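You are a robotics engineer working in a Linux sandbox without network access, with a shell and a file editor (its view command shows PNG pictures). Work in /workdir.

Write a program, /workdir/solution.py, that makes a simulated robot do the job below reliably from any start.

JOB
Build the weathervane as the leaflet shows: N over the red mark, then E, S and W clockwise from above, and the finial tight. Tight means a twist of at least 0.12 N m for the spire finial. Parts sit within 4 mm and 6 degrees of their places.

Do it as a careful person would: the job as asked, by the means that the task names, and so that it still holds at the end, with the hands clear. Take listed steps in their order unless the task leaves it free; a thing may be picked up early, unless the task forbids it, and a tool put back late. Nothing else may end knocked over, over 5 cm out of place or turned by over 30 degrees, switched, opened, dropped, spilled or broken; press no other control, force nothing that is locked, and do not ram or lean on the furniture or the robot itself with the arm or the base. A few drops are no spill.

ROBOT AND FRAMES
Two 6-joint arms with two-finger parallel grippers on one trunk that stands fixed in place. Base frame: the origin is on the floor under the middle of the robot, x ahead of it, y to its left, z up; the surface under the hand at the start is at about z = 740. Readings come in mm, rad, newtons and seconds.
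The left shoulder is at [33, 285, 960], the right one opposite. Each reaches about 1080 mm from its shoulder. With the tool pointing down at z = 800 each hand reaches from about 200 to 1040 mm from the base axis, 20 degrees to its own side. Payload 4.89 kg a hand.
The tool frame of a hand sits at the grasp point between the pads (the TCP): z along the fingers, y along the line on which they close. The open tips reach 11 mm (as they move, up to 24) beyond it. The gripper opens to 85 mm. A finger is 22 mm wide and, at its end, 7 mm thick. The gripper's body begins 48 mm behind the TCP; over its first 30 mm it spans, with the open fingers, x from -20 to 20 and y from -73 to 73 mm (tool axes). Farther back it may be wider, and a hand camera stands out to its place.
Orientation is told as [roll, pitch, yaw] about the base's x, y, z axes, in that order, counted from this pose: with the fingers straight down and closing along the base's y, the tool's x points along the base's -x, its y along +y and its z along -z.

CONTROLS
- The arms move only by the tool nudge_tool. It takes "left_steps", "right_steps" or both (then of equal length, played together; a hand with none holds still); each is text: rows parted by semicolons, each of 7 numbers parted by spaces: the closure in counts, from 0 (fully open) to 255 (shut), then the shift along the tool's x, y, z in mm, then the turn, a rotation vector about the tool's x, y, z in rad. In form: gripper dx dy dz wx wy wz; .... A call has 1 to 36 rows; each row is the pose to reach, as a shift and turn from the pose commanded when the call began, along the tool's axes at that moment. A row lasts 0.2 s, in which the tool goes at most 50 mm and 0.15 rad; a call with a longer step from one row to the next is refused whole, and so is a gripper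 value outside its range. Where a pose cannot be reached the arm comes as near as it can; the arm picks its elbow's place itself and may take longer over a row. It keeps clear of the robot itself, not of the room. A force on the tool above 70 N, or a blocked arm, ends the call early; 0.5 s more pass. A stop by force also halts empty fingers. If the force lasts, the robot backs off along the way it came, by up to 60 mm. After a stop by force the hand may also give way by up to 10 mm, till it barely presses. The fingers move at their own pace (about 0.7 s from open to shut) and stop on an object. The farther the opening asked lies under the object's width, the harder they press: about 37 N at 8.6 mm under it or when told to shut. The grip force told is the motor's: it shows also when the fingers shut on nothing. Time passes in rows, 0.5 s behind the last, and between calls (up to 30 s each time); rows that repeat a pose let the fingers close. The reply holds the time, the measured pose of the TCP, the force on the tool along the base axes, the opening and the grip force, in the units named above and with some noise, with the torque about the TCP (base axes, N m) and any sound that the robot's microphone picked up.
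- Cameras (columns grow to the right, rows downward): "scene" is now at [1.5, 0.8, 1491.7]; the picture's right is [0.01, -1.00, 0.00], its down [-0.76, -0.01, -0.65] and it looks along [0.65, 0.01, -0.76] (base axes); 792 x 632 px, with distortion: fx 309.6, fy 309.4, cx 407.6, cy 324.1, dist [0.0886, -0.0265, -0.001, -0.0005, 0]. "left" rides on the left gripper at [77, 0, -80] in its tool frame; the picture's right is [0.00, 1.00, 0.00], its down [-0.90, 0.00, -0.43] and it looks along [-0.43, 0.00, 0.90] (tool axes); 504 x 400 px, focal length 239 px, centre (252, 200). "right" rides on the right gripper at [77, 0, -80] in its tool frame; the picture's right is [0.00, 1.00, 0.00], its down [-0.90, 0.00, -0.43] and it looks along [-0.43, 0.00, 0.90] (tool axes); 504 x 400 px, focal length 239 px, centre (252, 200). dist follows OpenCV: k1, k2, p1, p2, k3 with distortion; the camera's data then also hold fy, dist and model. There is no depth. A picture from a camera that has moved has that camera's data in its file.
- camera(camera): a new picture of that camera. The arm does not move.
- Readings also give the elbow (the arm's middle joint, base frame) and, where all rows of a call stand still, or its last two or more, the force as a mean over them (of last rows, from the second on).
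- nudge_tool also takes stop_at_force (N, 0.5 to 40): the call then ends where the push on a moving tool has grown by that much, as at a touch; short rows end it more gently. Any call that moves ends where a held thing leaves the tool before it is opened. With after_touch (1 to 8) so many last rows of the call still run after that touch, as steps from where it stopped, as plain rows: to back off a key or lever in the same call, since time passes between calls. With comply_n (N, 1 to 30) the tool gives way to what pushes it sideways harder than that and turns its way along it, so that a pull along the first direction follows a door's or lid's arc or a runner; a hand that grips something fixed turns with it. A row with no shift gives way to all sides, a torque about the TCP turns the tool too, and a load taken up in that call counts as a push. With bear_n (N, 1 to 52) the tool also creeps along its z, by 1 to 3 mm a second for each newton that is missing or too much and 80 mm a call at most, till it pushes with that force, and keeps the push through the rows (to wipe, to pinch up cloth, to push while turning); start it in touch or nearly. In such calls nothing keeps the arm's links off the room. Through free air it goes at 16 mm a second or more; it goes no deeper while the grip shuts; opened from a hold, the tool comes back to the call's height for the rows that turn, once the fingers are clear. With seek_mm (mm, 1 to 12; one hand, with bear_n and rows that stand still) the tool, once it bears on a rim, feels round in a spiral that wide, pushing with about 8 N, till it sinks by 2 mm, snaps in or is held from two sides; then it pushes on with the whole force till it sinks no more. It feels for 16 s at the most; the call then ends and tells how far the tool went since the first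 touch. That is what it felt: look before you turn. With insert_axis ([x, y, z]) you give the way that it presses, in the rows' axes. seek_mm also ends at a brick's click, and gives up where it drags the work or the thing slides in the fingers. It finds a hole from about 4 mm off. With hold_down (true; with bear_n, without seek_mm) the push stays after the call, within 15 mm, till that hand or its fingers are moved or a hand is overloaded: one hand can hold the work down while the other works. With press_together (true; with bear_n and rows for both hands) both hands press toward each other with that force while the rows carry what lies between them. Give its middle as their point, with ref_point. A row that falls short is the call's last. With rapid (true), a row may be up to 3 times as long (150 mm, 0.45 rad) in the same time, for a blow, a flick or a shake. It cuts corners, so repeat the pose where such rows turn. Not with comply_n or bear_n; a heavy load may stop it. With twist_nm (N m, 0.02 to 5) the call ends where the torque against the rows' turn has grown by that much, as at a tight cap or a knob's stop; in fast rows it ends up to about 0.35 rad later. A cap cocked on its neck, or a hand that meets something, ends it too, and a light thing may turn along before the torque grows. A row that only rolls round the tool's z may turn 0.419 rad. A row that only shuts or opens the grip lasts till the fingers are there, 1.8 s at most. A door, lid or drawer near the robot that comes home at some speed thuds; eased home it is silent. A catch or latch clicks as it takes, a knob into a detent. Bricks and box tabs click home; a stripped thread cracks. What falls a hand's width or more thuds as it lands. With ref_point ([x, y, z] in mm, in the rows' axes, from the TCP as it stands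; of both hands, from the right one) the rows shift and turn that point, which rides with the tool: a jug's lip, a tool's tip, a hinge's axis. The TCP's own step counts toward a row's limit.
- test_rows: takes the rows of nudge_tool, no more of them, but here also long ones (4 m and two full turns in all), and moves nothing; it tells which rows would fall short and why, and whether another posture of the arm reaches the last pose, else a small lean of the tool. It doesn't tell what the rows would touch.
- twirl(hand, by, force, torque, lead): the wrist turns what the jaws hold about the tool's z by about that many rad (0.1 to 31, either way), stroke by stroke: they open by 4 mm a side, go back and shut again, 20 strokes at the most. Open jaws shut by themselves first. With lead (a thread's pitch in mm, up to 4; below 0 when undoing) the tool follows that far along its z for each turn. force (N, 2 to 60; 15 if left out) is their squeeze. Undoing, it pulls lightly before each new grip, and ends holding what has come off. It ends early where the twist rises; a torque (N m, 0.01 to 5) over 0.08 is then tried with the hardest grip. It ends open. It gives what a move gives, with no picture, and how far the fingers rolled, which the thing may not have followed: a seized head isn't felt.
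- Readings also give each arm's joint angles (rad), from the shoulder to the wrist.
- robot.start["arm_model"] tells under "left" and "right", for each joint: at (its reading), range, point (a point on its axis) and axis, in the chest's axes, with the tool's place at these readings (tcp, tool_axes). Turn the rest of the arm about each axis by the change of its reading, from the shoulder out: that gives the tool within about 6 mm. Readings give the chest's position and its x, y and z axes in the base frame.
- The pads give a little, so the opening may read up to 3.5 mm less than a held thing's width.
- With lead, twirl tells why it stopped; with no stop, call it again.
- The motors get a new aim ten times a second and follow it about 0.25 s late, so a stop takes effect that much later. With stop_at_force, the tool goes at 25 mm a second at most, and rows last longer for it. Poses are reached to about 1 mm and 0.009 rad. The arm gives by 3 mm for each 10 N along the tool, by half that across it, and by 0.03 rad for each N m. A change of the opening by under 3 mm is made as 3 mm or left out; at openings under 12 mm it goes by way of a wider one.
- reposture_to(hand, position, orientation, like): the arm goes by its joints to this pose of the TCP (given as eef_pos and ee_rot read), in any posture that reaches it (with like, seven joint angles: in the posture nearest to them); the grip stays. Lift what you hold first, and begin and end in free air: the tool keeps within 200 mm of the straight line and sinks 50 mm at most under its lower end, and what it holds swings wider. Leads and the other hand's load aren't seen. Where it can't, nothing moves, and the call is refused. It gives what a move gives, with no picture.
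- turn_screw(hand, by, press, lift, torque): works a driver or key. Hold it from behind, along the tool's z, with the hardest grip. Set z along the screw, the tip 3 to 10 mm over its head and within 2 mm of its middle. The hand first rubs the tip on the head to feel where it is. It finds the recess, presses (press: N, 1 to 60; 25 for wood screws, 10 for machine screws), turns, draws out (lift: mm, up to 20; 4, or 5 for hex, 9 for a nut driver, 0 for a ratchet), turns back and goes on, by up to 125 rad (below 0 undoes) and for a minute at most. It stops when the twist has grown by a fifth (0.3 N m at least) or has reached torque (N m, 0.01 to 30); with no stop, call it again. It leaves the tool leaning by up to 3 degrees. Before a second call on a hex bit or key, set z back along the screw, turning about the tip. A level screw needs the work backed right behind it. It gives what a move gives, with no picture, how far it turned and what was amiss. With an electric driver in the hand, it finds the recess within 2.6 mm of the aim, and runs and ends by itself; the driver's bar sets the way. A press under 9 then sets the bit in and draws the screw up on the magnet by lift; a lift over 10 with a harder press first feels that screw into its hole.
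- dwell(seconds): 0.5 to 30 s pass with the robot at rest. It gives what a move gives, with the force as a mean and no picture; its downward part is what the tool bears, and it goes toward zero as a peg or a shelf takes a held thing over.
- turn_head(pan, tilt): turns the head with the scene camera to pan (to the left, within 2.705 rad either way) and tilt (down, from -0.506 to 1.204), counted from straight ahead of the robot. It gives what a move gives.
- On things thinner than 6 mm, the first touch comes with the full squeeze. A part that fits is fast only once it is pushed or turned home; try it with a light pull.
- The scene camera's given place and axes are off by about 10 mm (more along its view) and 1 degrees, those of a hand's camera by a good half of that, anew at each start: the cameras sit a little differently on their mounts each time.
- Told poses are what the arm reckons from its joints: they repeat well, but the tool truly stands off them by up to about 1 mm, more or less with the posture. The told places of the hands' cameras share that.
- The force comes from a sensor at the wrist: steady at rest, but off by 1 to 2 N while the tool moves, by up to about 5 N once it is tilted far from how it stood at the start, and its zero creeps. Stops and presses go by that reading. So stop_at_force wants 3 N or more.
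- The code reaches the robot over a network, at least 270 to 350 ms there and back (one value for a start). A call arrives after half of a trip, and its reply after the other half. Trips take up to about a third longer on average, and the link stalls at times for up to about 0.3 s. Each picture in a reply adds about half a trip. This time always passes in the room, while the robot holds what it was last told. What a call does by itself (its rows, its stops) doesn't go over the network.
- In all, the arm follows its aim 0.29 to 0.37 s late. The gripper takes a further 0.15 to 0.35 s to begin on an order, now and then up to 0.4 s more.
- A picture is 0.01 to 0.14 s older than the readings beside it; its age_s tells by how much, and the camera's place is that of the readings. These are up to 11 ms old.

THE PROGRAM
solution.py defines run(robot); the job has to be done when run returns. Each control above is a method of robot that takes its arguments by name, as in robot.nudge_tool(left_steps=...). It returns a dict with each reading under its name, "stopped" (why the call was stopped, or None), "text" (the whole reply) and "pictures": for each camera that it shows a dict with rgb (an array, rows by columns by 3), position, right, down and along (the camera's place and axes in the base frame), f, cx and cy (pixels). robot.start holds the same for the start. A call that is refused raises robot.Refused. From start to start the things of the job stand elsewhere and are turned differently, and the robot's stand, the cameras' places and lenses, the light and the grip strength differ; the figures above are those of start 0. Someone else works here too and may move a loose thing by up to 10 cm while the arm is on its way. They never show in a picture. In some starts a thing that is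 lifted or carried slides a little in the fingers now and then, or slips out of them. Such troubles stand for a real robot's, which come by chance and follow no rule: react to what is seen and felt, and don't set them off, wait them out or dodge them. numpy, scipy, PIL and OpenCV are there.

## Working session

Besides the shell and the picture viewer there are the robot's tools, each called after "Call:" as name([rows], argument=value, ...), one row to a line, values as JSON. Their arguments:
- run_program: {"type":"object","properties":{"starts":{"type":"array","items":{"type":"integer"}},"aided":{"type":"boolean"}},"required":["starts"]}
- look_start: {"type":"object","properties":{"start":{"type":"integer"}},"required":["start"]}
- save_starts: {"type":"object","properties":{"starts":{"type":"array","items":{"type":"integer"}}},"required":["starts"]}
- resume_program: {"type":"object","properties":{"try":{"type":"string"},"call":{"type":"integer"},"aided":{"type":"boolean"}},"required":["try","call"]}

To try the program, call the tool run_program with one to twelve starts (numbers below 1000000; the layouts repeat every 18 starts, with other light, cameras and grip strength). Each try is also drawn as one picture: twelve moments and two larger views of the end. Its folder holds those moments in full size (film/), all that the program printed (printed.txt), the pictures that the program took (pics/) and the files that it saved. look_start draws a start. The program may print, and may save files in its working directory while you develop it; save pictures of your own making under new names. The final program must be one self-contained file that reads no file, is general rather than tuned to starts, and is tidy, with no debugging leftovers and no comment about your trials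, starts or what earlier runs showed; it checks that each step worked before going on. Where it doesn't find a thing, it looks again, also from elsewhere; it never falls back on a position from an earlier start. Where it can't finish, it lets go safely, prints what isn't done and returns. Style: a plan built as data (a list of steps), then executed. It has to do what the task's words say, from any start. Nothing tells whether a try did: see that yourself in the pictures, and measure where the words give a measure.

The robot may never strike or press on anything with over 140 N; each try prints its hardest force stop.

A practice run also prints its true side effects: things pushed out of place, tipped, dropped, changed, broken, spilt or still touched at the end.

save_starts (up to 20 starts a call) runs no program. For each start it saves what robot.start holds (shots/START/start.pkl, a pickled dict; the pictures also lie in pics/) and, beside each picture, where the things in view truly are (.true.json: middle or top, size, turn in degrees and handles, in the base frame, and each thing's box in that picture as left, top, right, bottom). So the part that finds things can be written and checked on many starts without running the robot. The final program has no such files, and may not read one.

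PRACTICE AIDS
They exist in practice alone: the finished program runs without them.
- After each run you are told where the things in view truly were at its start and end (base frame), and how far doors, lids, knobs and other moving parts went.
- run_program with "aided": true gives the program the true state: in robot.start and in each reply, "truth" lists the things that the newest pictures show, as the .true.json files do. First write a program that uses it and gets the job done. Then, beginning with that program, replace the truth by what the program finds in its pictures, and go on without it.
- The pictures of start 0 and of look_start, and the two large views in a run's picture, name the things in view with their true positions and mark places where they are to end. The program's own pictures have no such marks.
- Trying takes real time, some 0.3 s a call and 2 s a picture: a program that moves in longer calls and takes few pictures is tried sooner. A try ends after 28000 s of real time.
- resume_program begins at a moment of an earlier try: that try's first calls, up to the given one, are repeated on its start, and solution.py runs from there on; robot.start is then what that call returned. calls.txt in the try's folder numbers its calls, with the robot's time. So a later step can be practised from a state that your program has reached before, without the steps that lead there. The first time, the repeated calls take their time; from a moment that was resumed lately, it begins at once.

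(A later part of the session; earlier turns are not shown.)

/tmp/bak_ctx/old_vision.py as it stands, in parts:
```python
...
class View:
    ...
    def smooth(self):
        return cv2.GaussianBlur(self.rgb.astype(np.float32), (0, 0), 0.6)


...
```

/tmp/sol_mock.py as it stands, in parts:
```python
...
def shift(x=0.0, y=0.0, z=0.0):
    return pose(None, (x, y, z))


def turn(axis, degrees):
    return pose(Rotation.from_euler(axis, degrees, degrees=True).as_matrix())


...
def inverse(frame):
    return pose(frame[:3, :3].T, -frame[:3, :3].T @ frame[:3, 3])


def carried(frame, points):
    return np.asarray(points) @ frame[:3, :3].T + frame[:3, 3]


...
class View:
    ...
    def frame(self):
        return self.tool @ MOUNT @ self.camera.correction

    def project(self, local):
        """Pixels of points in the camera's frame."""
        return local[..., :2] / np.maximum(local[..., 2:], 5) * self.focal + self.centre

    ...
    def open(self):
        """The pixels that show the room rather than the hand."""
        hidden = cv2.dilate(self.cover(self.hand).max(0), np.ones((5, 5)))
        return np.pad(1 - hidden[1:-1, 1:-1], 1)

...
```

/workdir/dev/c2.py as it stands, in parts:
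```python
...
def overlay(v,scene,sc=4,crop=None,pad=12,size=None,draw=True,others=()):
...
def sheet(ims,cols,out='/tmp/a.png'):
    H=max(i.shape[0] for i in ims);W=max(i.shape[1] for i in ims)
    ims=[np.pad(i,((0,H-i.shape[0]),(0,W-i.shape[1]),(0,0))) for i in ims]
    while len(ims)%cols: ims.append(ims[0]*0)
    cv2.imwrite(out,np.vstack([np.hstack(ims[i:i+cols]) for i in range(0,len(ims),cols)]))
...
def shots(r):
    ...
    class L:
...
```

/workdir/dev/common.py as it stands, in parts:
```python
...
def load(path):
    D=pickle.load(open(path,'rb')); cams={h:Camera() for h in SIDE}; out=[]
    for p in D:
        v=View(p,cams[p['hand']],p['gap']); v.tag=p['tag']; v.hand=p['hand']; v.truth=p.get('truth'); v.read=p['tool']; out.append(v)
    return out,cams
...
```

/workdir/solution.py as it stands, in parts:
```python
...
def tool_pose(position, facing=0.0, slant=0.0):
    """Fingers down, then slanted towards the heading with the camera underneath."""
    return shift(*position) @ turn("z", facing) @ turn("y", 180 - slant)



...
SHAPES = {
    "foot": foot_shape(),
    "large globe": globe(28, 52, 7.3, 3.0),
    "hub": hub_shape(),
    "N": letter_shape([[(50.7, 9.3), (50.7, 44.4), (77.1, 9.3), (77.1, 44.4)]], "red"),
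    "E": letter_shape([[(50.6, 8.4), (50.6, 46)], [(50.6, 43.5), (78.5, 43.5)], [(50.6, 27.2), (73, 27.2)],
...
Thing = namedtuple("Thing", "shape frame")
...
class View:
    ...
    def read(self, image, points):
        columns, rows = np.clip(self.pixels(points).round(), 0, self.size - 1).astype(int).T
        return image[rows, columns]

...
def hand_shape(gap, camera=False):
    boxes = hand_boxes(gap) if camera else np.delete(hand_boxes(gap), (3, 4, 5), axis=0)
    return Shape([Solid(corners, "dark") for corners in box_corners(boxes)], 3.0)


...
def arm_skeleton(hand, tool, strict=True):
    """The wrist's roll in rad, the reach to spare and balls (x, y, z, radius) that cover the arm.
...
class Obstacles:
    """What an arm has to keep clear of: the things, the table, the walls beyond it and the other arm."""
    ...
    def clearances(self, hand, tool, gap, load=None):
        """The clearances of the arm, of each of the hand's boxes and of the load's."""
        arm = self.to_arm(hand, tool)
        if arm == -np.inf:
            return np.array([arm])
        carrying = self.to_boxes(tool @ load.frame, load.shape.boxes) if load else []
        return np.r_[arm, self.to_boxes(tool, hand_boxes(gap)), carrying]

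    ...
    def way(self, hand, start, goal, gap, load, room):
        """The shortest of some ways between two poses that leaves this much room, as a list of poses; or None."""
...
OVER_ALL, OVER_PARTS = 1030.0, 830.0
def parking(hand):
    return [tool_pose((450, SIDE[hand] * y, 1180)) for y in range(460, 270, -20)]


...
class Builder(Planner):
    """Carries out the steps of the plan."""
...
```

```bash
cd /workdir; for l in 1 3 5 6 7 9 10 11 12 13 14 15 16 17; do tail -n 3 /tmp/o$l.txt | grep -v "is built" | cut -c1-160; done; grep -vE "held|  other|find|check|letter \[" runs/023_start36/log.txt | cut -c1-170 | head -150
```

```text
1 calls 231 rows 1637 pics 92 111s off [0.1, 0.0, 0.4, 0.0, 0.2, 0.3, 0.0, 0.0, 0.0, 0.0]
3 calls 249 rows 1815 pics 97 120s off [0.0, 0.0, 0.2, 0.1, 0.3, 0.1, 0.1, 0.0, 0.1, 0.1]
5 calls 234 rows 1645 pics 92 98s off [0.0, 0.0, 0.3, 0.2, 0.1, 0.1, 0.0, 0.1, 0.3, 0.0]
6 calls 227 rows 1602 pics 90 91s off [0.0, 0.1, 0.2, 0.4, 0.2, 0.1, 0.0, 0.2, 0.0, 0.1]
7 calls 251 rows 1715 pics 99 102s off [0.0, 0.1, 0.1, 0.1, 0.1, 0.2, 0.0, 0.0, 0.3, 0.1]
9 calls 229 rows 1591 pics 90 83s off [0.0, 0.1, 0.1, 0.2, 0.3, 0.5, 0.0, 0.1, 0.1, 0.1]
10 calls 241 rows 1630 pics 95 126s off [0.0, 0.1, 0.4, 0.2, 0.3, 0.3, 0.0, 0.1, 0.1, 0.0]
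11 calls 242 rows 1602 pics 95 99s off [0.0, 0.1, 0.2, 0.2, 0.2, 0.2, 0.1, 0.1, 0.0, 0.0]
12 calls 226 rows 1568 pics 90 97s off [0.0, 0.0, 0.3, 0.2, 0.2, 0.2, 0.0, 0.1, 0.1, 0.1]
13 calls 242 rows 1821 pics 92 106s off [0.1, 0.1, 0.2, 0.1, 0.1, 0.2, 0.0, 0.0, 0.3, 0.1]
14 calls 243 rows 1631 pics 95 95s off [0.1, 0.1, 0.2, 0.1, 0.3, 0.3, 0.0, 0.0, 0.2, 0.1]
15 calls 244 rows 1697 pics 95 108s off [0.1, 0.0, 0.2, 0.1, 0.1, 0.4, 0.1, 0.0, 0.0, 0.1]
16 calls 230 rows 1587 pics 90 98s off [0.1, 0.1, 0.5, 0.1, 0.2, 0.2, 0.1, 0.1, 0.3, 0.0]
17 calls 230 rows 1594 pics 90 82s off [0.1, 0.1, 0.3, 0.2, 0.4, 0.1, 0.0, 0.1, 0.1, 0.0]
[5] table [ 250. -704. 1078.  592.]
[11] calibrate right 6 0.93 [ 6.9  1.6  1.3 -0.4 -0.2 -0.3] foot d[ 0.2  0.3 -0.1] tilt 0/0 yaw 0.5
[17] calibrate left 6 0.88 [ 0.6  1.1  3.5 -0.1  0.3  0.5] foot d[-0.3  0.1 -0.8] tilt 0/0 yaw 0.4
[24] right stop  [  3.9  -7.5 -19.2] [  2.2 -11.3  39.2]
[24] TROUBLE the right arm was stopped on its way: the arm fell short
[24] right stop  [-2.7  7.1 22.4] [1.  0.2 0. ]
[24] TROUBLE the right arm was stopped on its way: the arm fell short
[30] table [ 220. -712. 1078.  592.]
[36] calibrate right 6 0.93 [ 7.1  1.7  1.4 -0.4 -0.3 -0.2] foot d[ 0.3  0.2 -0.1] tilt 0/0 yaw 0.4
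[42] calibrate left 6 0.89 [0.7 1.9 3.2 0.  0.3 0.5] foot d[-0.5  0.1 -0.6] tilt 0/0 yaw 0.4
[54] update 2 0.85 [0.6 1.3] large globe d[-0.3 -0.2 -0.2] tilt 1/0 yaw 0.0
[54] bore 1.37 1.00
[54] update 2 0.84 [0.8 1.8] large globe d[-0.2 -0.2 -0.2] tilt 1/0 yaw 0.0
[54] move large globe left 12.90 4 slant 44
[55] before 0.68 [2.4 2. ]
[55] final [0.1 0.7] large globe d[-0.2 -0.3  0. ] tilt 0/0 yaw 0.0
[55] gap 55.20 [ 0.1  0.3  0.1 -0.   0.1  0.1] [1.1 1.7 0.2]
[56] load 1 0.72 [-0.3  0.   0.1  0.   0.7  0. ]
[56] put direct [0. 0.]
[57] load 1 0.72 [-0.2 -0.   0.   0.   0.   0. ]
[57] update 1 0.56 [0.8 0. ] foot d[-0.9  0.8 -0.6] tilt 0/0 yaw 0.4
[57] lower False [ 3.2 -0.1  4.8] [ 0.3 -0.2 -0.1]
[59] update 2 0.63 [1.1 1.4] large globe d[-0.6 -0.9 -0.5] tilt 1/0 yaw 0.0
[61] update 2 0.77 [0.6 2.3] hub d[ 0.1 -0.8  1.3] tilt 16/16 yaw 2.1
[61] move hub left 23.61 10 slant 42
[62] before 0.71 [0.3 0.5]
[62] final [0.1 0.3] hub d[ 0.2 -0.7  1.3] tilt 16/16 yaw 2.1
[62] gap 77.10 [-0.2  0.5 -0.3 -0.1  0.1  0. ] [ 1.4 -0.5  0.6]
[63] load 1 0.70 [ 0.1  0.3  0.5  0.2  0.5 -0.1]
[63] put direct [0. 0.]
[64] load 1 0.63 [-0.1  0.  -0.1  0.1 -0.4  0. ]
[64] update 1 0.40 [0.3 0. ] foot d[-0.9  1.1 -0.3] tilt 0/0 yaw 0.4
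[64] lower False [-1.5 -3.7  6.7] [0.2 0.1 0.4]
[66] update 2 0.71 [0.9 0.2] hub d[-0.3 -0.6 -0. ] tilt 0/0 yaw 0.3
[68] update 2 0.73 [7.1 3.7] N d[-0.2  0.6  1.2] tilt 1/2 yaw 0.2
[68] move N right 13.85 0 slant 0
[69] before 0.37 [0.8 0.9]
[69] final [0.7 0.5] N d[0.  0.4 1. ] tilt 1/2 yaw -0.2
[69] gap 12.00 [-0.3  0.  -0.1 -0.1 -0.   0. ] [-0.2 -0.3  0.5]
[70] load 1 0.59 [-0.3  0.2 -0.6  0.1 -0.1 -0.1]
[70] put direct [0. 0.]
[71] load 1 0.61 [-0.4  0.1  0.1  0.   1.  -0. ]
[71] update 1 0.53 [1.6 0. ] foot d[ 0.5  0.3 -0.2] tilt 0/0 yaw 0.4
[71] hub hub d[ 0.4 -0.8  0. ] tilt 0/0 yaw 0.5
[71] lower False [-1.8  1.4  8.2] [0.1 0.4 1.8]
[73] update 2 0.83 [1.5 2.2] N d[-0.3 -0.4  0.9] tilt 2/3 yaw 0.5
[75] update 2 0.73 [2.3 2.5] E d[0.2 0.  0.5] tilt 2/2 yaw 0.2
[75] move E right 18.79 4 slant 0
[76] before 0.41 [0.9 0.6]
[76] final [0.2 0.2] E d[0.3 0.1 0.6] tilt 2/2 yaw 0.0
[76] gap 12.00 [-0.1 -0.1 -0.1  0.   0.1 -0.1] [0.2 0.1 0.3]
[77] load 1 0.82 [-0.6 -0.   0.1 -0.1  0.2 -0.1]
[77] put direct [0. 0.]
[78] load 1 0.92 [-0.3 -0.   0.5 -0.1 -0.4 -0.1]
[78] update 1 0.87 [0.2 0. ] foot d[ 0.4  0.2 -0.2] tilt 0/0 yaw 0.5
[78] hub hub d[ 0.7 -0.6  0.1] tilt 0/1 yaw 0.7
[78] lower False [1.3 0.8 7.4] [0.4 0.5 0.3]
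[80] update 2 0.82 [1.5 2.8] E d[-0.2  0.6  0.9] tilt 3/3 yaw 0.6
[82] update 2 0.59 [0.6 1. ] S d[0.3 0.5 0.7] tilt 1/2 yaw -0.4
[82] move S right 15.85 0 slant 0
[83] before 0.25 [1.5 2. ]
[83] final [0.8 1.1] S d[0.1 0.3 0.8] tilt 2/2 yaw -0.2
[83] gap 12.00 [ 0.   0.4 -0.2 -0.1  0.1  0. ] [ 1.  -0.1  0.6]
[84] load 1 0.42 [-0.4  0.4 -0.6  0.   0.4 -0.2]
[84] put direct [0. 0.]
[85] load 1 0.68 [-0.1  0.1  0.1  0.  -0.3 -0. ]
[85] update 1 0.74 [0.4 0. ] foot d[ 0.1  0.5 -0.2] tilt 0/0 yaw 0.5
[85] hub hub d[0.1 1.  0.1] tilt 0/2 yaw 0.5
[85] right stop row 14: the force  [ 0.6 -0.4 -4.7] [ 0.9 -0.6  1.9]
[85] lower True [ 0.4 -0.4  1.6] [ 0.7 -0.3  2.2]
[87] update 2 0.83 [1.7 2.4] S d[-0.1 -0.6  0.6] tilt 2/2 yaw -0.4
[89] update 2 0.73 [0.7 1.1] W d[-0.6 -0.6  0.7] tilt 2/2 yaw 0.2
[89] move W right 13.08 0 slant 0
[90] before 0.34 [1.2 2.8]
[90] final [0.3 0.3] W d[-0.4 -0.7  0.6] tilt 2/2 yaw -0.1
[90] gap 12.00 [ 0.1 -0.1 -0.3  0.  -0.1  0. ] [ 0.1 -0.2  0.3]
[91] load 1 0.68 [ 0.  -0.  -0.   0.  -0.9  0.1]
[91] put direct [0. 0.]
[92] load 1 0.85 [-0.2 -0.   0.6  0.   0.3  0.1]
[92] update 1 0.62 [0.4 0. ] foot d[ 0.5  0.4 -0.2] tilt 0/0 yaw 0.5
[92] hub hub d[0.6 0.5 0.1] tilt 0/1 yaw -0.3
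[92] lower False [-1.5 -0.8  6.8] [ 0.1 -0.3  1.3]
[94] update 2 0.86 [2.3 1.9] W d[-0.1 -0.   0.7] tilt 2/2 yaw -0.4
[96] update 2 0.80 [1.2 3.2] small globe d[ 0.2 -0.2 -0. ] tilt 4/0 yaw 0.0
[96] bore 1.40 0.97
[96] update 2 0.79 [0.6 1.8] small globe d[ 0.2 -0.2 -0. ] tilt 3/0 yaw 0.0
[96] move small globe left 25.37 2 slant 30
[97] before 0.77 [1.9 0.9]
[97] final [0.  0.2] small globe d[ 0.2 -0.2  0. ] tilt 0/0 yaw 0.0
[97] gap 37.60 [-0.  -0.  -0.1 -0.1  0.2  0.1] [-0.5  0.3  0.7]
[98] load 1 0.71 [-0.2 -0.2 -0.3 -0.   0.2 -0. ]
[98] put direct [0. 0.]
[99] load 1 0.76 [-0.2 -0.1  0.2 -0.   0.9  0. ]
[99] update 1 0.47 [1.2 0.1] foot d[-0.7  0.3 -0.3] tilt 0/0 yaw 0.4
[99] lower False [3.8 0.2 5.4] [ 1.1 -0.2 -0.2]
[101] update 2 0.76 [0.9 0.8] small globe d[-0.6 -0.2 -0.5] tilt 1/0 yaw 0.0
[103] update 2 0.63 [0.6 3.6] ring d[-0.8 -0.5  0.7] tilt 2/0 yaw 0.0
[103] move ring left 17.01 0 slant 0
[104] before 0.70 [0.7 1.3]
[104] final [0.2 1.3] ring d[-0.8 -0.7  0.5] tilt 2/0 yaw 0.0
[104] gap 21.10 [-0.2 -0.3 -0.4  0.  -0.1 -0.3] [-0.2 -0.2  1. ]
[105] load 1 0.16 [-0.1 -0.  -0.3  0.   0.3 -0. ]
[105] put direct [0. 0.]
[106] load 1 0.13 [-0.1 -0.   0.  -0.   0.2  0. ]
[106] update 1 0.71 [0.4 0. ] foot d[-0.4  0.5 -0.3] tilt 0/0 yaw 0.4
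[106] lower False [-0.8  0.1  5.4] [0.7 0.2 0.5]
[108] update 2 0.76 [0.5 1.6] ring d[-0.4 -0.1  0.3] tilt 2/0 yaw 0.0
[110] update 2 0.69 [0.6 0.1] arrow d[-0.2 -1.1 -1.1] tilt 2/2 yaw 0.1
[110] move arrow left 23.09 0 slant 0
[111] before 0.43 [1.8 2.3]
[111] final [0.2 0.3] arrow d[-0.3 -1.1 -1. ] tilt 2/2 yaw 0.2
[111] gap 17.30 [ 0.1  0.1 -0.4 -0.  -0.  -0. ] [-0.2 -0.8  0.6]
[112] load 1 0.45 [-0.5 -0.   0.4  0.1  3.9  0.1]
[112] put direct [0. 0.]
[113] load 1 0.55 [-0.3  0.2  0.1 -0.1 -1.6  0.2]
[113] update 1 0.63 [0.2 0. ] foot d[-0.2  0.7 -0.2] tilt 0/0 yaw 0.4
[113] lower False [ 0.5 -3.3  1.4] [ 0.3 -0.5 -1.6]
[113] lower False [ 0.1 -3.   4.2] [ 0.3 -0.5 -1.8]
[115] update 2 0.58 [1.5 1.5] arrow d[-0.1 -0.  -1.6] tilt 1/1 yaw 0.2
[117] update 2 0.82 [2.9 6.3] finial d[-1.6 -0.5  3.2] tilt 7/0 yaw 0.0
[117] move finial left 34.60 1 slant 20
[118] before 0.89 [2.6 6.3]
[118] final [3.5 6.7] finial d[ 0.  -0.1  0. ] tilt 0/0 yaw 0.0
[118] gap 22.70 [-0.1 -0.4  0.3 -0.3 -0.1  0.1] [ 0.4 -1.4  1.4]
[119] load 1 0.85 [-0.1 -0.5 -0.8 -0.1 -0.3 -0. ]
[119] put STOPOVER [840. 420. 740.] 0 0 [0. 0.]
[120] load 1 0.92 [-0.2 -0.   0.2  0.   0.2  0. ]
[120] lower False [-0.9  0.6  6.3] [-0.2  0.2  0.6]
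[122] update 2 0.93 [1.1 0.9] finial d[-0.6 -0.   1. ] tilt 1/0 yaw 0.0
[122] move finial left 34.21 0 slant 0
[123] before 0.83 [1.1 0.6]
[123] final [0.1 0.5] finial d[-0.3  0.1  0. ] tilt 0/0 yaw 0.0
[123] gap 22.70 [ 0.1  0.4  0.2 -0.1  0.  -0.1] [-0.3 -0.5  1.6]
[124] load 1 0.92 [-0.2  0.1 -1.   0.  -0.2  0. ]
[124] put direct [0. 0.]
[125] load 1 0.91 [-0.1  0.   0.1  0.  -0.2 -0. ]
[125] update 1 0.53 [0.2 0. ] foot d[-0.   0.7 -0.2] tilt 0/0 yaw 0.4
[125] left stop row 8: the force  [-0.  -0.5 -9.7] [-0.3 -0.7  1.9]
[125] lower True [-0.2 -0.4  1.1] [-0.2 -0.5  7.2]
[125] twirl 12 None 12.01 [607.9 -29.6 979.9] [ 0.1 -0.5  0.6] 34.70
[125] twirl 12 None 12.01 [607.8 -29.5 978.7] [ 0.3 -0.5  1. ] 34.70
[125] twirl 12 None 12.01 [607.7 -29.7 978. ] [ 0.  -0.4  0.9] 34.40
[125] twirl 12 the twist at the wrist rose to the torque asked for 1.85 [608.  -29.5 977.6] [ 0.3 -0.8  0.6] 33.90
[125] twirl 12 the twist at the wrist rose to the torque asked for 0.00 [608.1 -29.5 977.5] [ 0.  -0.4  0.9] 34.70
[125] twirl 1 the twist at the wrist rose to the torque asked for 0.79 [607.4 -29.3 977.1] [-0.2 -0.5  0.8] 34.40
[127] update 2 0.88 [0.5 1.2] finial d[-0.2  0.2  0.4] tilt 0/0 yaw 0.0
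[129] update 2 0.79 [0.7 0. ] foot d[-0.6  0.4 -0.3] tilt 0/0 yaw 0.4
[129] update 2 0.65 [1.2 1.6] N d[-0.4 -0.1  0.9] tilt 1/2 yaw -1.0
[129] update 2 0.63 [0.9 1.8] E d[-0.3 -0.6  0.2] tilt 1/2 yaw -0.6
[129] update 2 0.71 [1.2 0.7] S d[-0.7 -0.7  1.1] tilt 0/2 yaw 0.2
```

```bash
cd /workdir; sed -n 1,48p runs/023_start36/log.txt | cut -c1-260; python - <<'E'
import pickle,numpy as np
np.set_printoptions(precision=1,suppress=True)
f=open('/workdir/runs/023_start36/shots.pkl','rb')
for i in range(28):
    p=pickle.load(f)
    if i>=16: print(i,p['hand'],p['tool'][:3,3],p['tool'][:3,2],p['tool'][:3,0],p['gap'],p['truth'].get('letter board',{}).get('centre'),list(p['frames']))
E
sed -n 36,64p runs/023_start36/calls.txt
```

```text
[5] find ['foot'] [0.6] ['foot d[-3.  -4.3  0.2] tilt 0/0 yaw 0.3']
[5] find ['leaflet'] [0.4] ['leaflet d[-2.2 -7.2 -0.5] tilt 0/0 yaw -0.5']
[5] table [ 250. -704. 1078.  592.]
[11] calibrate right 6 0.93 [ 6.9  1.6  1.3 -0.4 -0.2 -0.3] foot d[ 0.2  0.3 -0.1] tilt 0/0 yaw 0.5
[17] calibrate left 6 0.88 [ 0.6  1.1  3.5 -0.1  0.3  0.5] foot d[-0.3  0.1 -0.8] tilt 0/0 yaw 0.4
[17] find ['leaflet'] [0.4] ['leaflet d[-0.7  0.5 -0.4] tilt 0/0 yaw -0.2']
[17] find ['globe board'] [0.8] ['globe board d[-0.4 -0.1 -6.9] tilt 0/0 yaw 0.0']
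[17] find ['letter board'] [0.6] ['letter board d[ 0.1 -0.6 -0.1] tilt 0/0 yaw -179.9']
[17] find ['arrow'] [0.6] ['arrow d[ 0.  -0.5 -1.4] tilt 2/2 yaw 0.1']
[17] find ['N', 'E', 'S', 'W'] [0.4 0.4 0.4 0.5] ['W d[ 0.1 -0.7  0. ] tilt 2/2 yaw -0.3']
[17] find ['hub'] [0.7] ['hub d[-0.1 -1.   1.5] tilt 17/16 yaw -0.1']
[17] find ['large globe'] [0.8] ['large globe d[-0.5 -0.6  0.3] tilt 5/0 yaw 0.0']
[17] find ['small globe'] [0.8] ['small globe d[ 0.3 -0.2 -0.3] tilt 4/0 yaw 0.0']
[17] find ['finial'] [0.8] ['finial d[-0.2 -0.5  0.5] tilt 1/0 yaw 0.0']
[17] find ['ring'] [0.7] ['ring d[-0.9 -1.   0.8] tilt 6/0 yaw 0.0']
[17] find ['N', 'E', 'S'] [0.4 0.3 0.2] ['N d[ 0.  -0.6  0.5] tilt 2/2 yaw -0.2']
[24] right stop  [  3.9  -7.5 -19.2] [  2.2 -11.3  39.2]
[24] TROUBLE the right arm was stopped on its way: the arm fell short
[24] right stop  [-2.7  7.1 22.4] [1.  0.2 0. ]
[24] TROUBLE the right arm was stopped on its way: the arm fell short
[30] find ['foot'] [0.8] ['foot d[ 0.   0.4 -0. ] tilt 0/0 yaw 0.4']
[30] find ['leaflet'] [0.2] ['leaflet d[13.1 -7.4 -0.5] tilt 0/0 yaw 0.2']
[30] table [ 220. -712. 1078.  592.]
[36] calibrate right 6 0.93 [ 7.1  1.7  1.4 -0.4 -0.3 -0.2] foot d[ 0.3  0.2 -0.1] tilt 0/0 yaw 0.4
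[42] calibrate left 6 0.89 [0.7 1.9 3.2 0.  0.3 0.5] foot d[-0.5  0.1 -0.6] tilt 0/0 yaw 0.4
[42] find ['leaflet'] [0.3] ['leaflet d[ 1.6 -2.3 -0.5] tilt 0/0 yaw 0.2']
[42] find ['globe board'] [0.8] ['globe board d[-0.4 -0.2 -6.9] tilt 0/0 yaw -0.1']
[42] find ['letter board'] [0.6] ['letter board d[-0.4 -0.8 -0.1] tilt 0/0 yaw -179.9']
[42] find ['arrow'] [0.6] ['arrow d[-0.  -0.5 -1.3] tilt 2/2 yaw 0.1']
[42] find ['N', 'E', 'S', 'W'] [0.3 0.4 0.4 0.5] ['W d[ 0.1 -0.7 -0.1] tilt 2/2 yaw 0.6', 'E d[ 0.5  0.9 -2.5] tilt 4/2 yaw 1.1']
[42] find ['hub'] [0.7] ['hub d[ 0.1 -0.4  0.7] tilt 18/16 yaw 2.3']
[42] find ['large globe'] [0.8] ['large globe d[-0.3 -0.5 -0.3] tilt 0/0 yaw 0.0']
[42] find ['small globe'] [0.7] ['small globe d[ 0.4 -0.3  0.1] tilt 4/0 yaw 0.0']
[42] find ['finial'] [0.8] ['finial d[-0.1 -0.6  0.6] tilt 0/0 yaw 0.0']
[42] find ['ring'] [0.7] ['ring d[-0.8 -0.9  0.6] tilt 4/0 yaw 0.0']
[42] find ['N', 'S'] [0.4 0.3] ['N d[-1.3  1.8  5.4] tilt 5/2 yaw 1.0']
[52] find ['S'] [0.5] ['S d[ 0.5 -0.1  0.7] tilt 2/2 yaw 0.1']
[54] update 2 0.85 [0.6 1.3] large globe d[-0.3 -0.2 -0.2] tilt 1/0 yaw 0.0
[54] bore 1.37 1.00
[54] update 2 0.84 [0.8 1.8] large globe d[-0.2 -0.2 -0.2] tilt 1/0 yaw 0.0
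[54] move large globe left 12.90 4 slant 44
[55] before 0.68 [2.4 2. ]
[55] final [0.1 0.7] large globe d[-0.2 -0.3  0. ] tilt 0/0 yaw 0.0
[55] gap 55.20 [ 0.1  0.3  0.1 -0.   0.1  0.1] [1.1 1.7 0.2]
[56] load 1 0.72 [-0.3  0.   0.1  0.   0.7  0. ]
[56]   held large globe d[ 0.1  0.1 -0.1] tilt 1/0 yaw 0.0
[56] put direct [0. 0.]
[57] load 1 0.72 [-0.2 -0.   0.   0.   0.   0. ]
16 left [578.9   6.1 961. ] [ 0.5 -0.5 -0.7] [-0.5  0.5 -0.7] 85.1 [518.0, -356.0, 758.0] ['foot', 'leaflet']
17 left [609.8 -46.8 993.9] [ 0.  0. -1.] [-0.1  1.   0. ] 85.1 [518.0, -356.0, 758.0] ['foot', 'leaflet']
18 left [429.7 400.2 989.8] [-0.2 -0.1 -1. ] [-0.9 -0.5  0.2] 85.1 [518.0, -356.0, 758.0] ['foot', 'leaflet', 'globe board', 'letter board', 'arrow', 'W', 'hub', 'large globe', 'small globe', 'finial', 'ring', 'N']
19 left [650.4 420.  989.5] [-0.2 -0.1 -1. ] [-0.9 -0.5  0.2] 85.1 [518.0, -356.0, 758.0] ['foot', 'leaflet', 'globe board', 'letter board', 'arrow', 'W', 'hub', 'large globe', 'small globe', 'finial', 'ring', 'N']
20 left [880.1 329.8 989.6] [-0.2 -0.1 -1. ] [-0.9 -0.5  0.2] 85.1 [518.0, -356.0, 758.0] ['foot', 'leaflet', 'globe board', 'letter board', 'arrow', 'W', 'hub', 'large globe', 'small globe', 'finial', 'ring', 'N']
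21 left [800.1  -0.2 989.8] [-0.1 -0.1 -1. ] [-0.9 -0.5  0.2] 85.1 [518.0, -356.0, 758.0] ['foot', 'leaflet', 'globe board', 'letter board', 'arrow', 'W', 'hub', 'large globe', 'small globe', 'finial', 'ring', 'N']
22 left [469.7 100.8 989.8] [-0.2 -0.1 -1. ] [-0.9 -0.5  0.2] 85.1 [518.0, -356.0, 758.0] ['foot', 'leaflet', 'globe board', 'letter board', 'arrow', 'W', 'hub', 'large globe', 'small globe', 'finial', 'ring', 'N']
23 right [ 430.5 -399.8  989.6] [-0.1  0.1 -1. ] [-0.9  0.5  0.2] 85.1 [518.0, -356.0, 758.0] ['foot', 'leaflet', 'globe board', 'letter board', 'arrow', 'W', 'hub', 'large globe', 'small globe', 'finial', 'ring', 'N']
24 right [ 650.1 -419.9  989.4] [-0.1  0.1 -1. ] [-0.9  0.5  0.2] 85.1 [518.0, -356.0, 758.0] ['foot', 'leaflet', 'globe board', 'letter board', 'arrow', 'W', 'hub', 'large globe', 'small globe', 'finial', 'ring', 'N']
25 right [ 520.1 -330.9 1090.4] [-0.2 -0.1 -1. ] [-0.9 -0.5  0.2] 85.1 [497.0, -359.0, 758.0] []
26 right [ 800.7 -300.1 1090.7] [-0.1 -0.1 -1. ] [-0.9 -0.5  0.2] 85.1 [497.0, -359.0, 758.0] []
27 right [ 679.5  -59.8 1090.9] [-0.2 -0.1 -1. ] [-0.9 -0.5  0.2] 85.1 [497.0, -359.0, 758.0] []
36 69.8 s camera
37 71.6 s nudge_tool
38 72.0 s camera
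39 75.0 s nudge_tool
40 75.3 s camera
41 109.7 s nudge_tool
42 110.0 s camera
43 112.4 s nudge_tool
44 112.8 s camera
45 115.4 s nudge_tool
46 115.8 s camera
47 118.9 s nudge_tool
48 119.3 s camera
49 122.4 s nudge_tool
50 122.8 s camera
51 126.2 s nudge_tool
52 128.5 s nudge_tool
53 128.8 s camera
54 131.2 s nudge_tool
55 131.6 s camera
56 135.8 s nudge_tool
57 138.8 s nudge_tool
58 142.1 s nudge_tool
59 142.5 s camera
60 145.2 s nudge_tool
61 145.6 s camera
62 148.2 s nudge_tool
63 148.6 s camera
64 152.2 s nudge_tool
```

View /workdir/runs/023_start36/film.png

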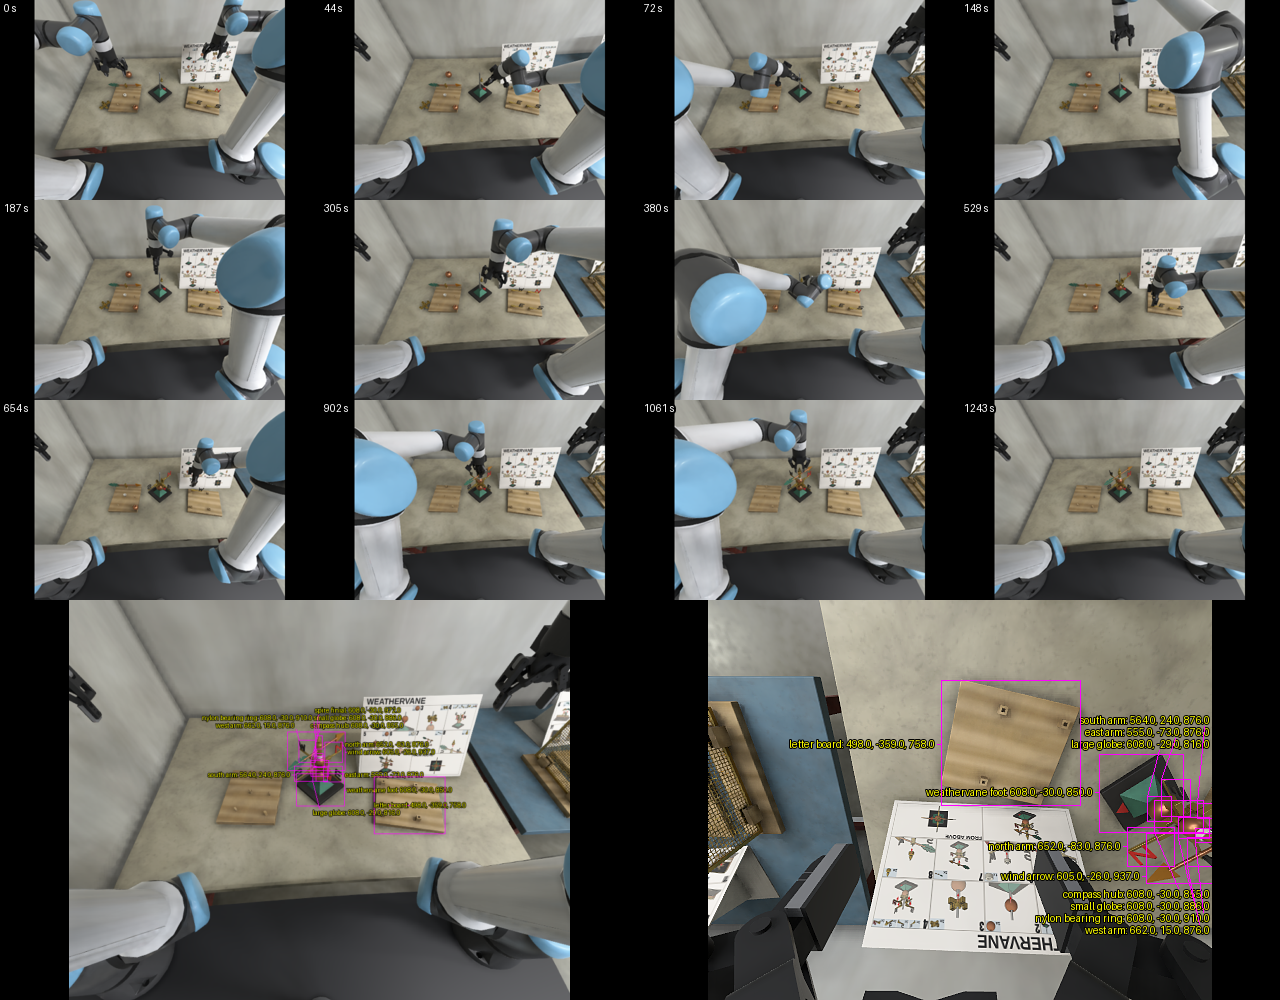

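```bash
cd /workdir/dev; cat ld.py; cat > /tmp/q.py <<'E'
import pickle,numpy as np
exec(open('/workdir/solution.py').read()); note=lambda *a: print(*a)
f=open('/workdir/runs/023_start36/shots.pkl','rb'); S=[pickle.load(f) for i in range(45)]
for i in (17,24,25,44): print(i,S[i]['truth']['weathervane leaflet'])
p=S[24]; print(p['frames']['leaflet'],p['table'])
class R: start={}
b=Builder.__new__(Builder); 
things=[Thing(SHAPES[n],f) for n,f in p['frames'].items()]
lt=parking('left')[0]
ob=Obstacles(things+[Thing(hand_shape(85,True),lt)],OVER_PARTS,p['table'],arm_skeleton('left',lt,False).balls)
goals=[tool_pose((880-back,-(330-back),990),-30,-10) for back in (0,40,80)]
for room in (15,5):
  for g in goals:
    c=ob.clearances('right',g,85).min(); print(room,g[:3,3],c)
    if c>0:
        w=ob.way('right',p['tool'],g,85,None,room)
        if w:
            for t in w: print(t[:3,3],ob.clearances('right',t,85))
            raise SystemExit
E
python /tmp/q.py
```

```text
# load solution + a Builder restored from a shot of a mock or real run: b=restore('/tmp/m6',78)
import os,glob; os.chdir('/tmp')
exec(open('/workdir/solution.py').read())
def note(*a): print(*a)
def loadshots(d):
    S=[];f=open(d+'/shots.pkl','rb')
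    try:
        while 1: S.append(pickle.load(f))
    except EOFError: pass
    return S
def restore(d,i):
    p=loadshots(d)[i]
    class R: start=pickle.load(open('/workdir/shots/5/start.pkl','rb'))
    b=Builder(R); b.bench.frames=dict(p['frames']); b.bench.table=np.array(p['table']); b.bench.mounted=list(p['mounted']); b.floor=TABLE; b.p=p
    return b
def setarm(arm,tool,gap,load=None):
    arm.readings=dict(arm.readings); arm.readings.update({arm.hand+'_eef_pos':tool[:3,3],arm.hand+'_ee_rot':Rotation.from_matrix((tool@turn('y',180))[:3,:3]).as_euler('xyz'),arm.hand+'_finger_gap':gap}); arm.aim=tool; arm.load=load; arm.width=gap
17 {'name': 'weathervane leaflet', 'centre': [797.0, -422.0, 873.0], 'size': [420.0, 193.0, 265.0], 'yaw': -90.0, 'tilt': 0, 'foot_top_z': [740.0, 1005.0]}
24 {'name': 'weathervane leaflet', 'centre': [797.0, -422.0, 873.0], 'size': [420.0, 193.0, 265.0], 'yaw': -90.0, 'tilt': 0, 'foot_top_z': [740.0, 1005.0]}
25 {'name': 'weathervane leaflet', 'centre': [731.0, -407.0, 873.0], 'size': [420.0, 193.0, 265.0], 'yaw': -93.0, 'tilt': 0, 'foot_top_z': [740.0, 1005.0]}
44 {'name': 'weathervane leaflet', 'centre': [731.0, -407.0, 873.0], 'size': [420.0, 193.0, 265.0], 'yaw': -93.0, 'tilt': 0, 'foot_top_z': [740.0, 1005.0]}
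[[  -0.     1.     0.   796.3]
 [  -1.    -0.    -0.  -421.5]
 [  -0.    -0.     1.   740.1]
 [   0.     0.     0.     1. ]] [[ 250. -704.]
 [1078.  592.]]
15 [ 880. -330.  990.] 8.995414309296237
15 [ 840. -290.  990.] 0.0
15 [ 800. -250.  990.] 0.0
5 [ 880. -330.  990.] 8.995414309296237
[ 687.6 -419.9 1007. ] [142.  25.  25.  25.  25.  25.  25.  25.  25.  25.  25.  25.  25.  25.  25.  25.  25.]
[ 725.1 -419.9 1024.7] [142.  25.  25.  25.  25.  25.  25.  25.  25.  25.  25.  25.  25.  25.  25.  25.  25.]
[ 762.6 -419.9 1042.3] [105.1  25.   25.   25.   25.   25.   25.   25.   25.   25.   25.   25.   25.   25.   25.   25.   25. ]
[ 800.1 -419.9 1060. ] [63.3 25.  25.  25.  25.  25.  25.  25.  25.  25.  25.  25.  25.  25.  25.  25.  25. ]
[ 800.1 -419.9 1060. ] [63.3 25.  25.  25.  25.  25.  25.  25.  25.  25.  25.  25.  25.  25.  25.  25.  25. ]
[ 826.7 -389.9 1046.7] [45.5 25.  25.  25.  25.  25.  25.  25.  25.  25.  25.  25.  25.  25.  25.  25.  25. ]
[ 853.4 -360.  1033.3] [26.1 25.  25.  25.  25.  25.  25.  25.  25.  25.  25.  25.  15.5 20.9 25.  25.  25. ]
[ 880. -330. 1020.] [ 5.  25.  25.  25.  25.  25.  25.  25.  25.  25.  25.  25.   9.8 12.1 25.  25.  25. ]
[ 880. -330. 1020.] [ 5.  25.  25.  25.  25.  25.  25.  25.  25.  25.  25.  25.   9.8 12.1 25.  25.  25. ]
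[ 880. -330.  990.] [16.1 25.  25.  25.  25.  25.  25.  25.  25.  25.  25.  25.  10.3  9.  12.5 17.1 25. ]
[ 880. -330.  990.] [16.1 25.  25.  25.  25.  25.  25.  25.  25.  25.  25.  25.  10.3  9.  12.5 17.1 25. ]
```

```bash
cd /workdir/dev; cat c2.py; python - <<'E'
exec(open('c2.py').read())
S=shots('023_start36')
for i,v in enumerate(S[:56]):
    if 'leaflet' in v.frames: print(i,v.p['hand'],carried(inverse(v.frames['leaflet']),v.frame[:3,3]),end='; ')
E
```

```text
import pickle,sys,os,time
D_='/workdir/dev/'
exec(''.join(open(D_+f).read() for f in ('s1_geometry.py','s2_shapes.py','s3_vision.py','s4_arm.py')+(('s5_world.py',) if os.path.exists(D_+'s5_world.py') else ())))
np.set_printoptions(precision=2,suppress=True,linewidth=170)
NAMES={'foot':'weathervane foot','large globe':'large globe','hub':'compass hub','small globe':'small globe','ring':'nylon bearing ring','arrow':'wind arrow','N':'north arm','E':'east arm','S':'south arm','W':'west arm','finial':'spire finial','globe board':'globe board','letter board':'letter board','leaflet':'weathervane leaflet'}
CAL=pickle.load(open('/workdir/dev/cal.pkl','rb'))
def loadall(r,cal=True):
    D=pickle.load(open(r+'/data.pkl','rb')); cams={h:Camera() for h in SIDE}; V=[]
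    for p in D:
        v=View(p,cams[p['hand']],p['tool'][:3,3],p['gap']); v.tag=p['tag']; v.side=p['hand']; v.truth=p.get('truth'); v.rgb=p['rgb']; V.append(v)
    for h in cams:
        if cal: cams[h].correction=CAL[r][0][h]
        cams[h].balance([v for v in V if v.side==h and v.tag=='survey'])
    return V,CAL[r][1],cams
def overlay(v,scene,sc=4,crop=None,pad=12,size=None,draw=True,others=()):
    Os=[v.outline(Thing(*t),[x for x in scene if x is not t]+list(others)) for t in scene]; Os=[o for o in Os if o]
    P=np.vstack([o.pixels for o in Os]) if Os else np.array([[252,200.]])
    if crop is None:
        c=(P.min(0)+P.max(0))/2; r=(P.max(0)-P.min(0)).max()/2+pad; crop=np.r_[c-r,c+r]
    if size: sc=size/(crop[2]-crop[0])
    W,H=int(round((crop[2]-crop[0])*sc)),int(round((crop[3]-crop[1])*sc))
    M=np.array([[-sc,0,crop[2]*sc],[0,-sc,crop[3]*sc]],float)
    im=cv2.warpAffine(v.smooth[:,:,::-1].astype(np.uint8),M,(W,H),flags=cv2.INTER_CUBIC)
    if draw:
      for q in P@M[:,:2].T+M[:,2]: cv2.circle(im,(int(round(q[0])),int(round(q[1]))),0 if sc<3 else 1,(255,255,0),-1)
    return im
def sheet(ims,cols,out='/tmp/a.png'):
    H=max(i.shape[0] for i in ims);W=max(i.shape[1] for i in ims)
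    ims=[np.pad(i,((0,H-i.shape[0]),(0,W-i.shape[1]),(0,0))) for i in ims]
    while len(ims)%cols: ims.append(ims[0]*0)
    cv2.imwrite(out,np.vstack([np.hstack(ims[i:i+cols]) for i in range(0,len(ims),cols)]))
COL=np.array([(60,100,150),(0,80,255),(0,255,255),(0,255,0),(255,0,255),(255,0,0),(255,255,255),(255,200,100),(0,110,0)])
def painted(v): return (np.einsum('phw,pc->hwc',v.paints,COL).clip(0,255)*(0.4+0.6*v.open[...,None])).astype(np.uint8)[::-1,::-1]
import glob,json
def shots(r):
    r=glob.glob(f'/workdir/runs/{r}*')[0]; S=[];f=open(r+'/shots.pkl','rb')
    try:
        while 1: S.append(pickle.load(f))
    except EOFError: pass
    ps=[p for p in sorted(glob.glob(r+'/pics/*.png'),key=lambda p:int(os.path.basename(p).split('_')[0])) if not os.path.basename(p).startswith('000_') and 'scene' not in p]
    ps=ps[len(ps)-len(S):]
    last={p['hand']:p for p in S}; cams={h:Camera() for h in SIDE}
    for h in last: cams[h].correction=last[h]['correction']; cams[h].tone=last[h]['tone']
    class L:
        def __len__(s): return len(S)
        def __getitem__(s,i):
            if isinstance(i,slice): return [s[k] for k in range(*i.indices(len(S)))]
            p=dict(S[i],rgb=cv2.imread(ps[i])[:,:,::-1]); v=View(p,cams[p['hand']],p['tool'][:3,3],p['gap']); v.p=p; v.frames=p['frames']; v.name=os.path.basename(ps[i]); return v
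    return L()
def full(v,extra=(),sc=1,crop=(0,0,504,400)): return overlay(v,[(SHAPES[n],f) for n,f in v.frames.items()]+list(extra),sc,crop)
6 right [-399.37 -251.03  332.85]; 7 right [-451.04 -191.75  333.18]; 8 right [-500.72 -337.02  214.47]; 9 right [-258.79 -313.29  214.76]; 10 right [-277.41 -298.81  224.89]; 11 right [-335.58 -205.14  334.1 ]; 12 left [-397.22 -246.92  332.16]; 13 left [-340.89 -194.64  331.94]; 14 left [-294.66 -335.57  214.66]; 15 left [-533.93 -304.98  213.96]; 16 left [-515.52 -289.37  224.45]; 17 left [-454.15 -195.31  332.36]; 18 left [-791.47 -421.31  339.61]; 19 left [-811.64 -200.43  339.31]; 20 left [-722.29   29.65  339.44]; 21 left [-391.94  -49.12  339.64]; 22 left [-492.47 -380.01  339.8 ]; 23 right [ -56.42 -414.56  340.87]; 24 right [ -37.14 -194.85  340.69]; 31 right [-382.1  -212.52  333.08]; 32 right [-435.78 -154.83  333.4 ]; 33 right [-479.58 -302.75  215.28]; 34 right [-238.65 -269.14  214.62]; 35 right [-257.29 -254.08  224.16]; 36 right [-319.64 -163.92  334.09]; 37 left [-374.99 -212.12  331.84]; 38 left [-320.49 -157.57  331.77]; 39 left [-268.74 -296.01  214.18]; 40 left [-509.18 -274.91  213.23]; 41 left [-491.06 -258.58  223.98]; 42 left [-434.83 -162.63  331.3 ]; 43 left [-762.42 -391.05  339.88]; 44 left [-792.7  -172.45  339.79]; 45 left [-713.81   62.13  339.58]; 46 left [-379.99   -2.26  340.  ]; 47 left [-465.02 -337.36  339.35]; 48 right [ -28.78 -352.26  340.97]; 49 right [ -19.69 -131.32  341.37]; 50 right [-120.41   94.    341.77]; 51 right [-445.99   -2.8   342.31]; 52 right [-328.93 -327.85  340.54]; 53 left [-730.2   -37.37  128.49]; 54 left [-628.54   28.65  179.67]; 55 left [-533.53  -45.4    76.52]; 
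```

```bash
cd /workdir/dev; python - <<'E'
exec(open('c2.py').read())
S=shots('023_start36')
ims=[overlay(S[i],[(SHAPES['leaflet'],S[i].frames['leaflet'])],1.3,(0,0,504,400)) for i in (24,49,50,51)]
sheet(ims,2)
E
```

```text
(no output)
```

View /tmp/a.png

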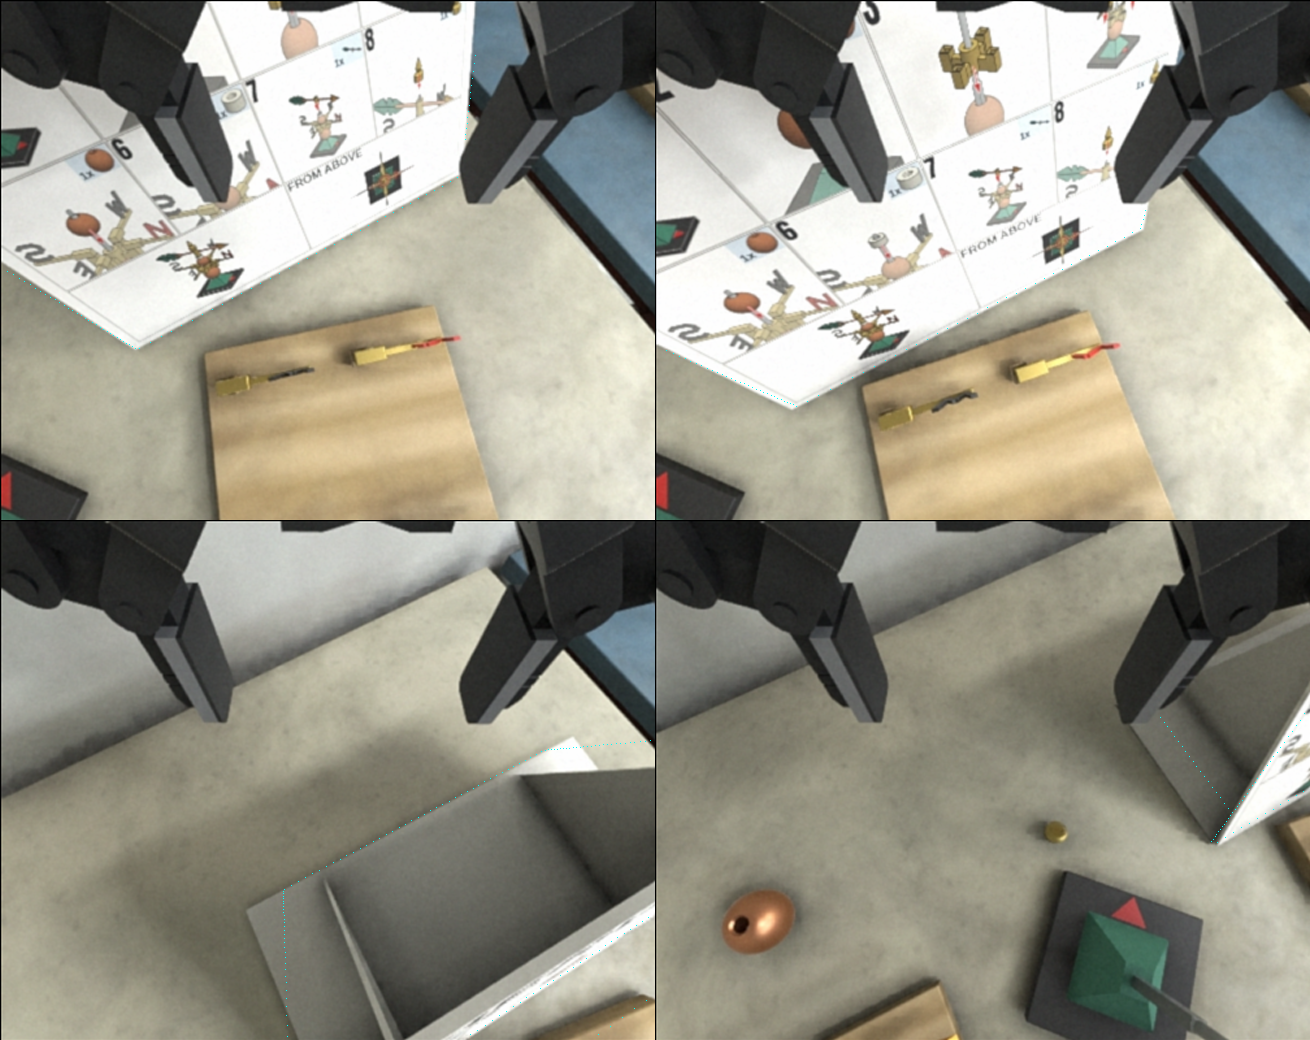

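```bash
cd /workdir/dev; python - <<'E'
exec(open('c2.py').read())
S=shots('023_start36')
F=shift(731,-407,740)@turn('z',-93)
ims=[]
for i in (26,50,51,45,28,29):
    v=S[i]; im=v.smooth[:,:,::-1].astype(np.uint8).copy(); im=cv2.resize(im,None,fx=2,fy=2)
    for (y,z),c in (((38,265),(0,0,255)),((58,265),(255,0,0)),((-96,0),(0,160,0)),((96,0),(0,160,0))):
        P=carried(F,[(x,y,z) for x in np.linspace(-210,210,85)]); L=carried(inverse(v.frame),P); 
        for q in v.project(L[L[:,2]>10]): cv2.circle(im,(int(q[0]*2+1),int(q[1]*2+1)),2,c,-1)
    ims.append(cv2.resize(im[::-1,::-1],None,fx=.6,fy=.6,interpolation=cv2.INTER_AREA))
sheet(ims[:4],2)
E
```

```text
(no output)
```

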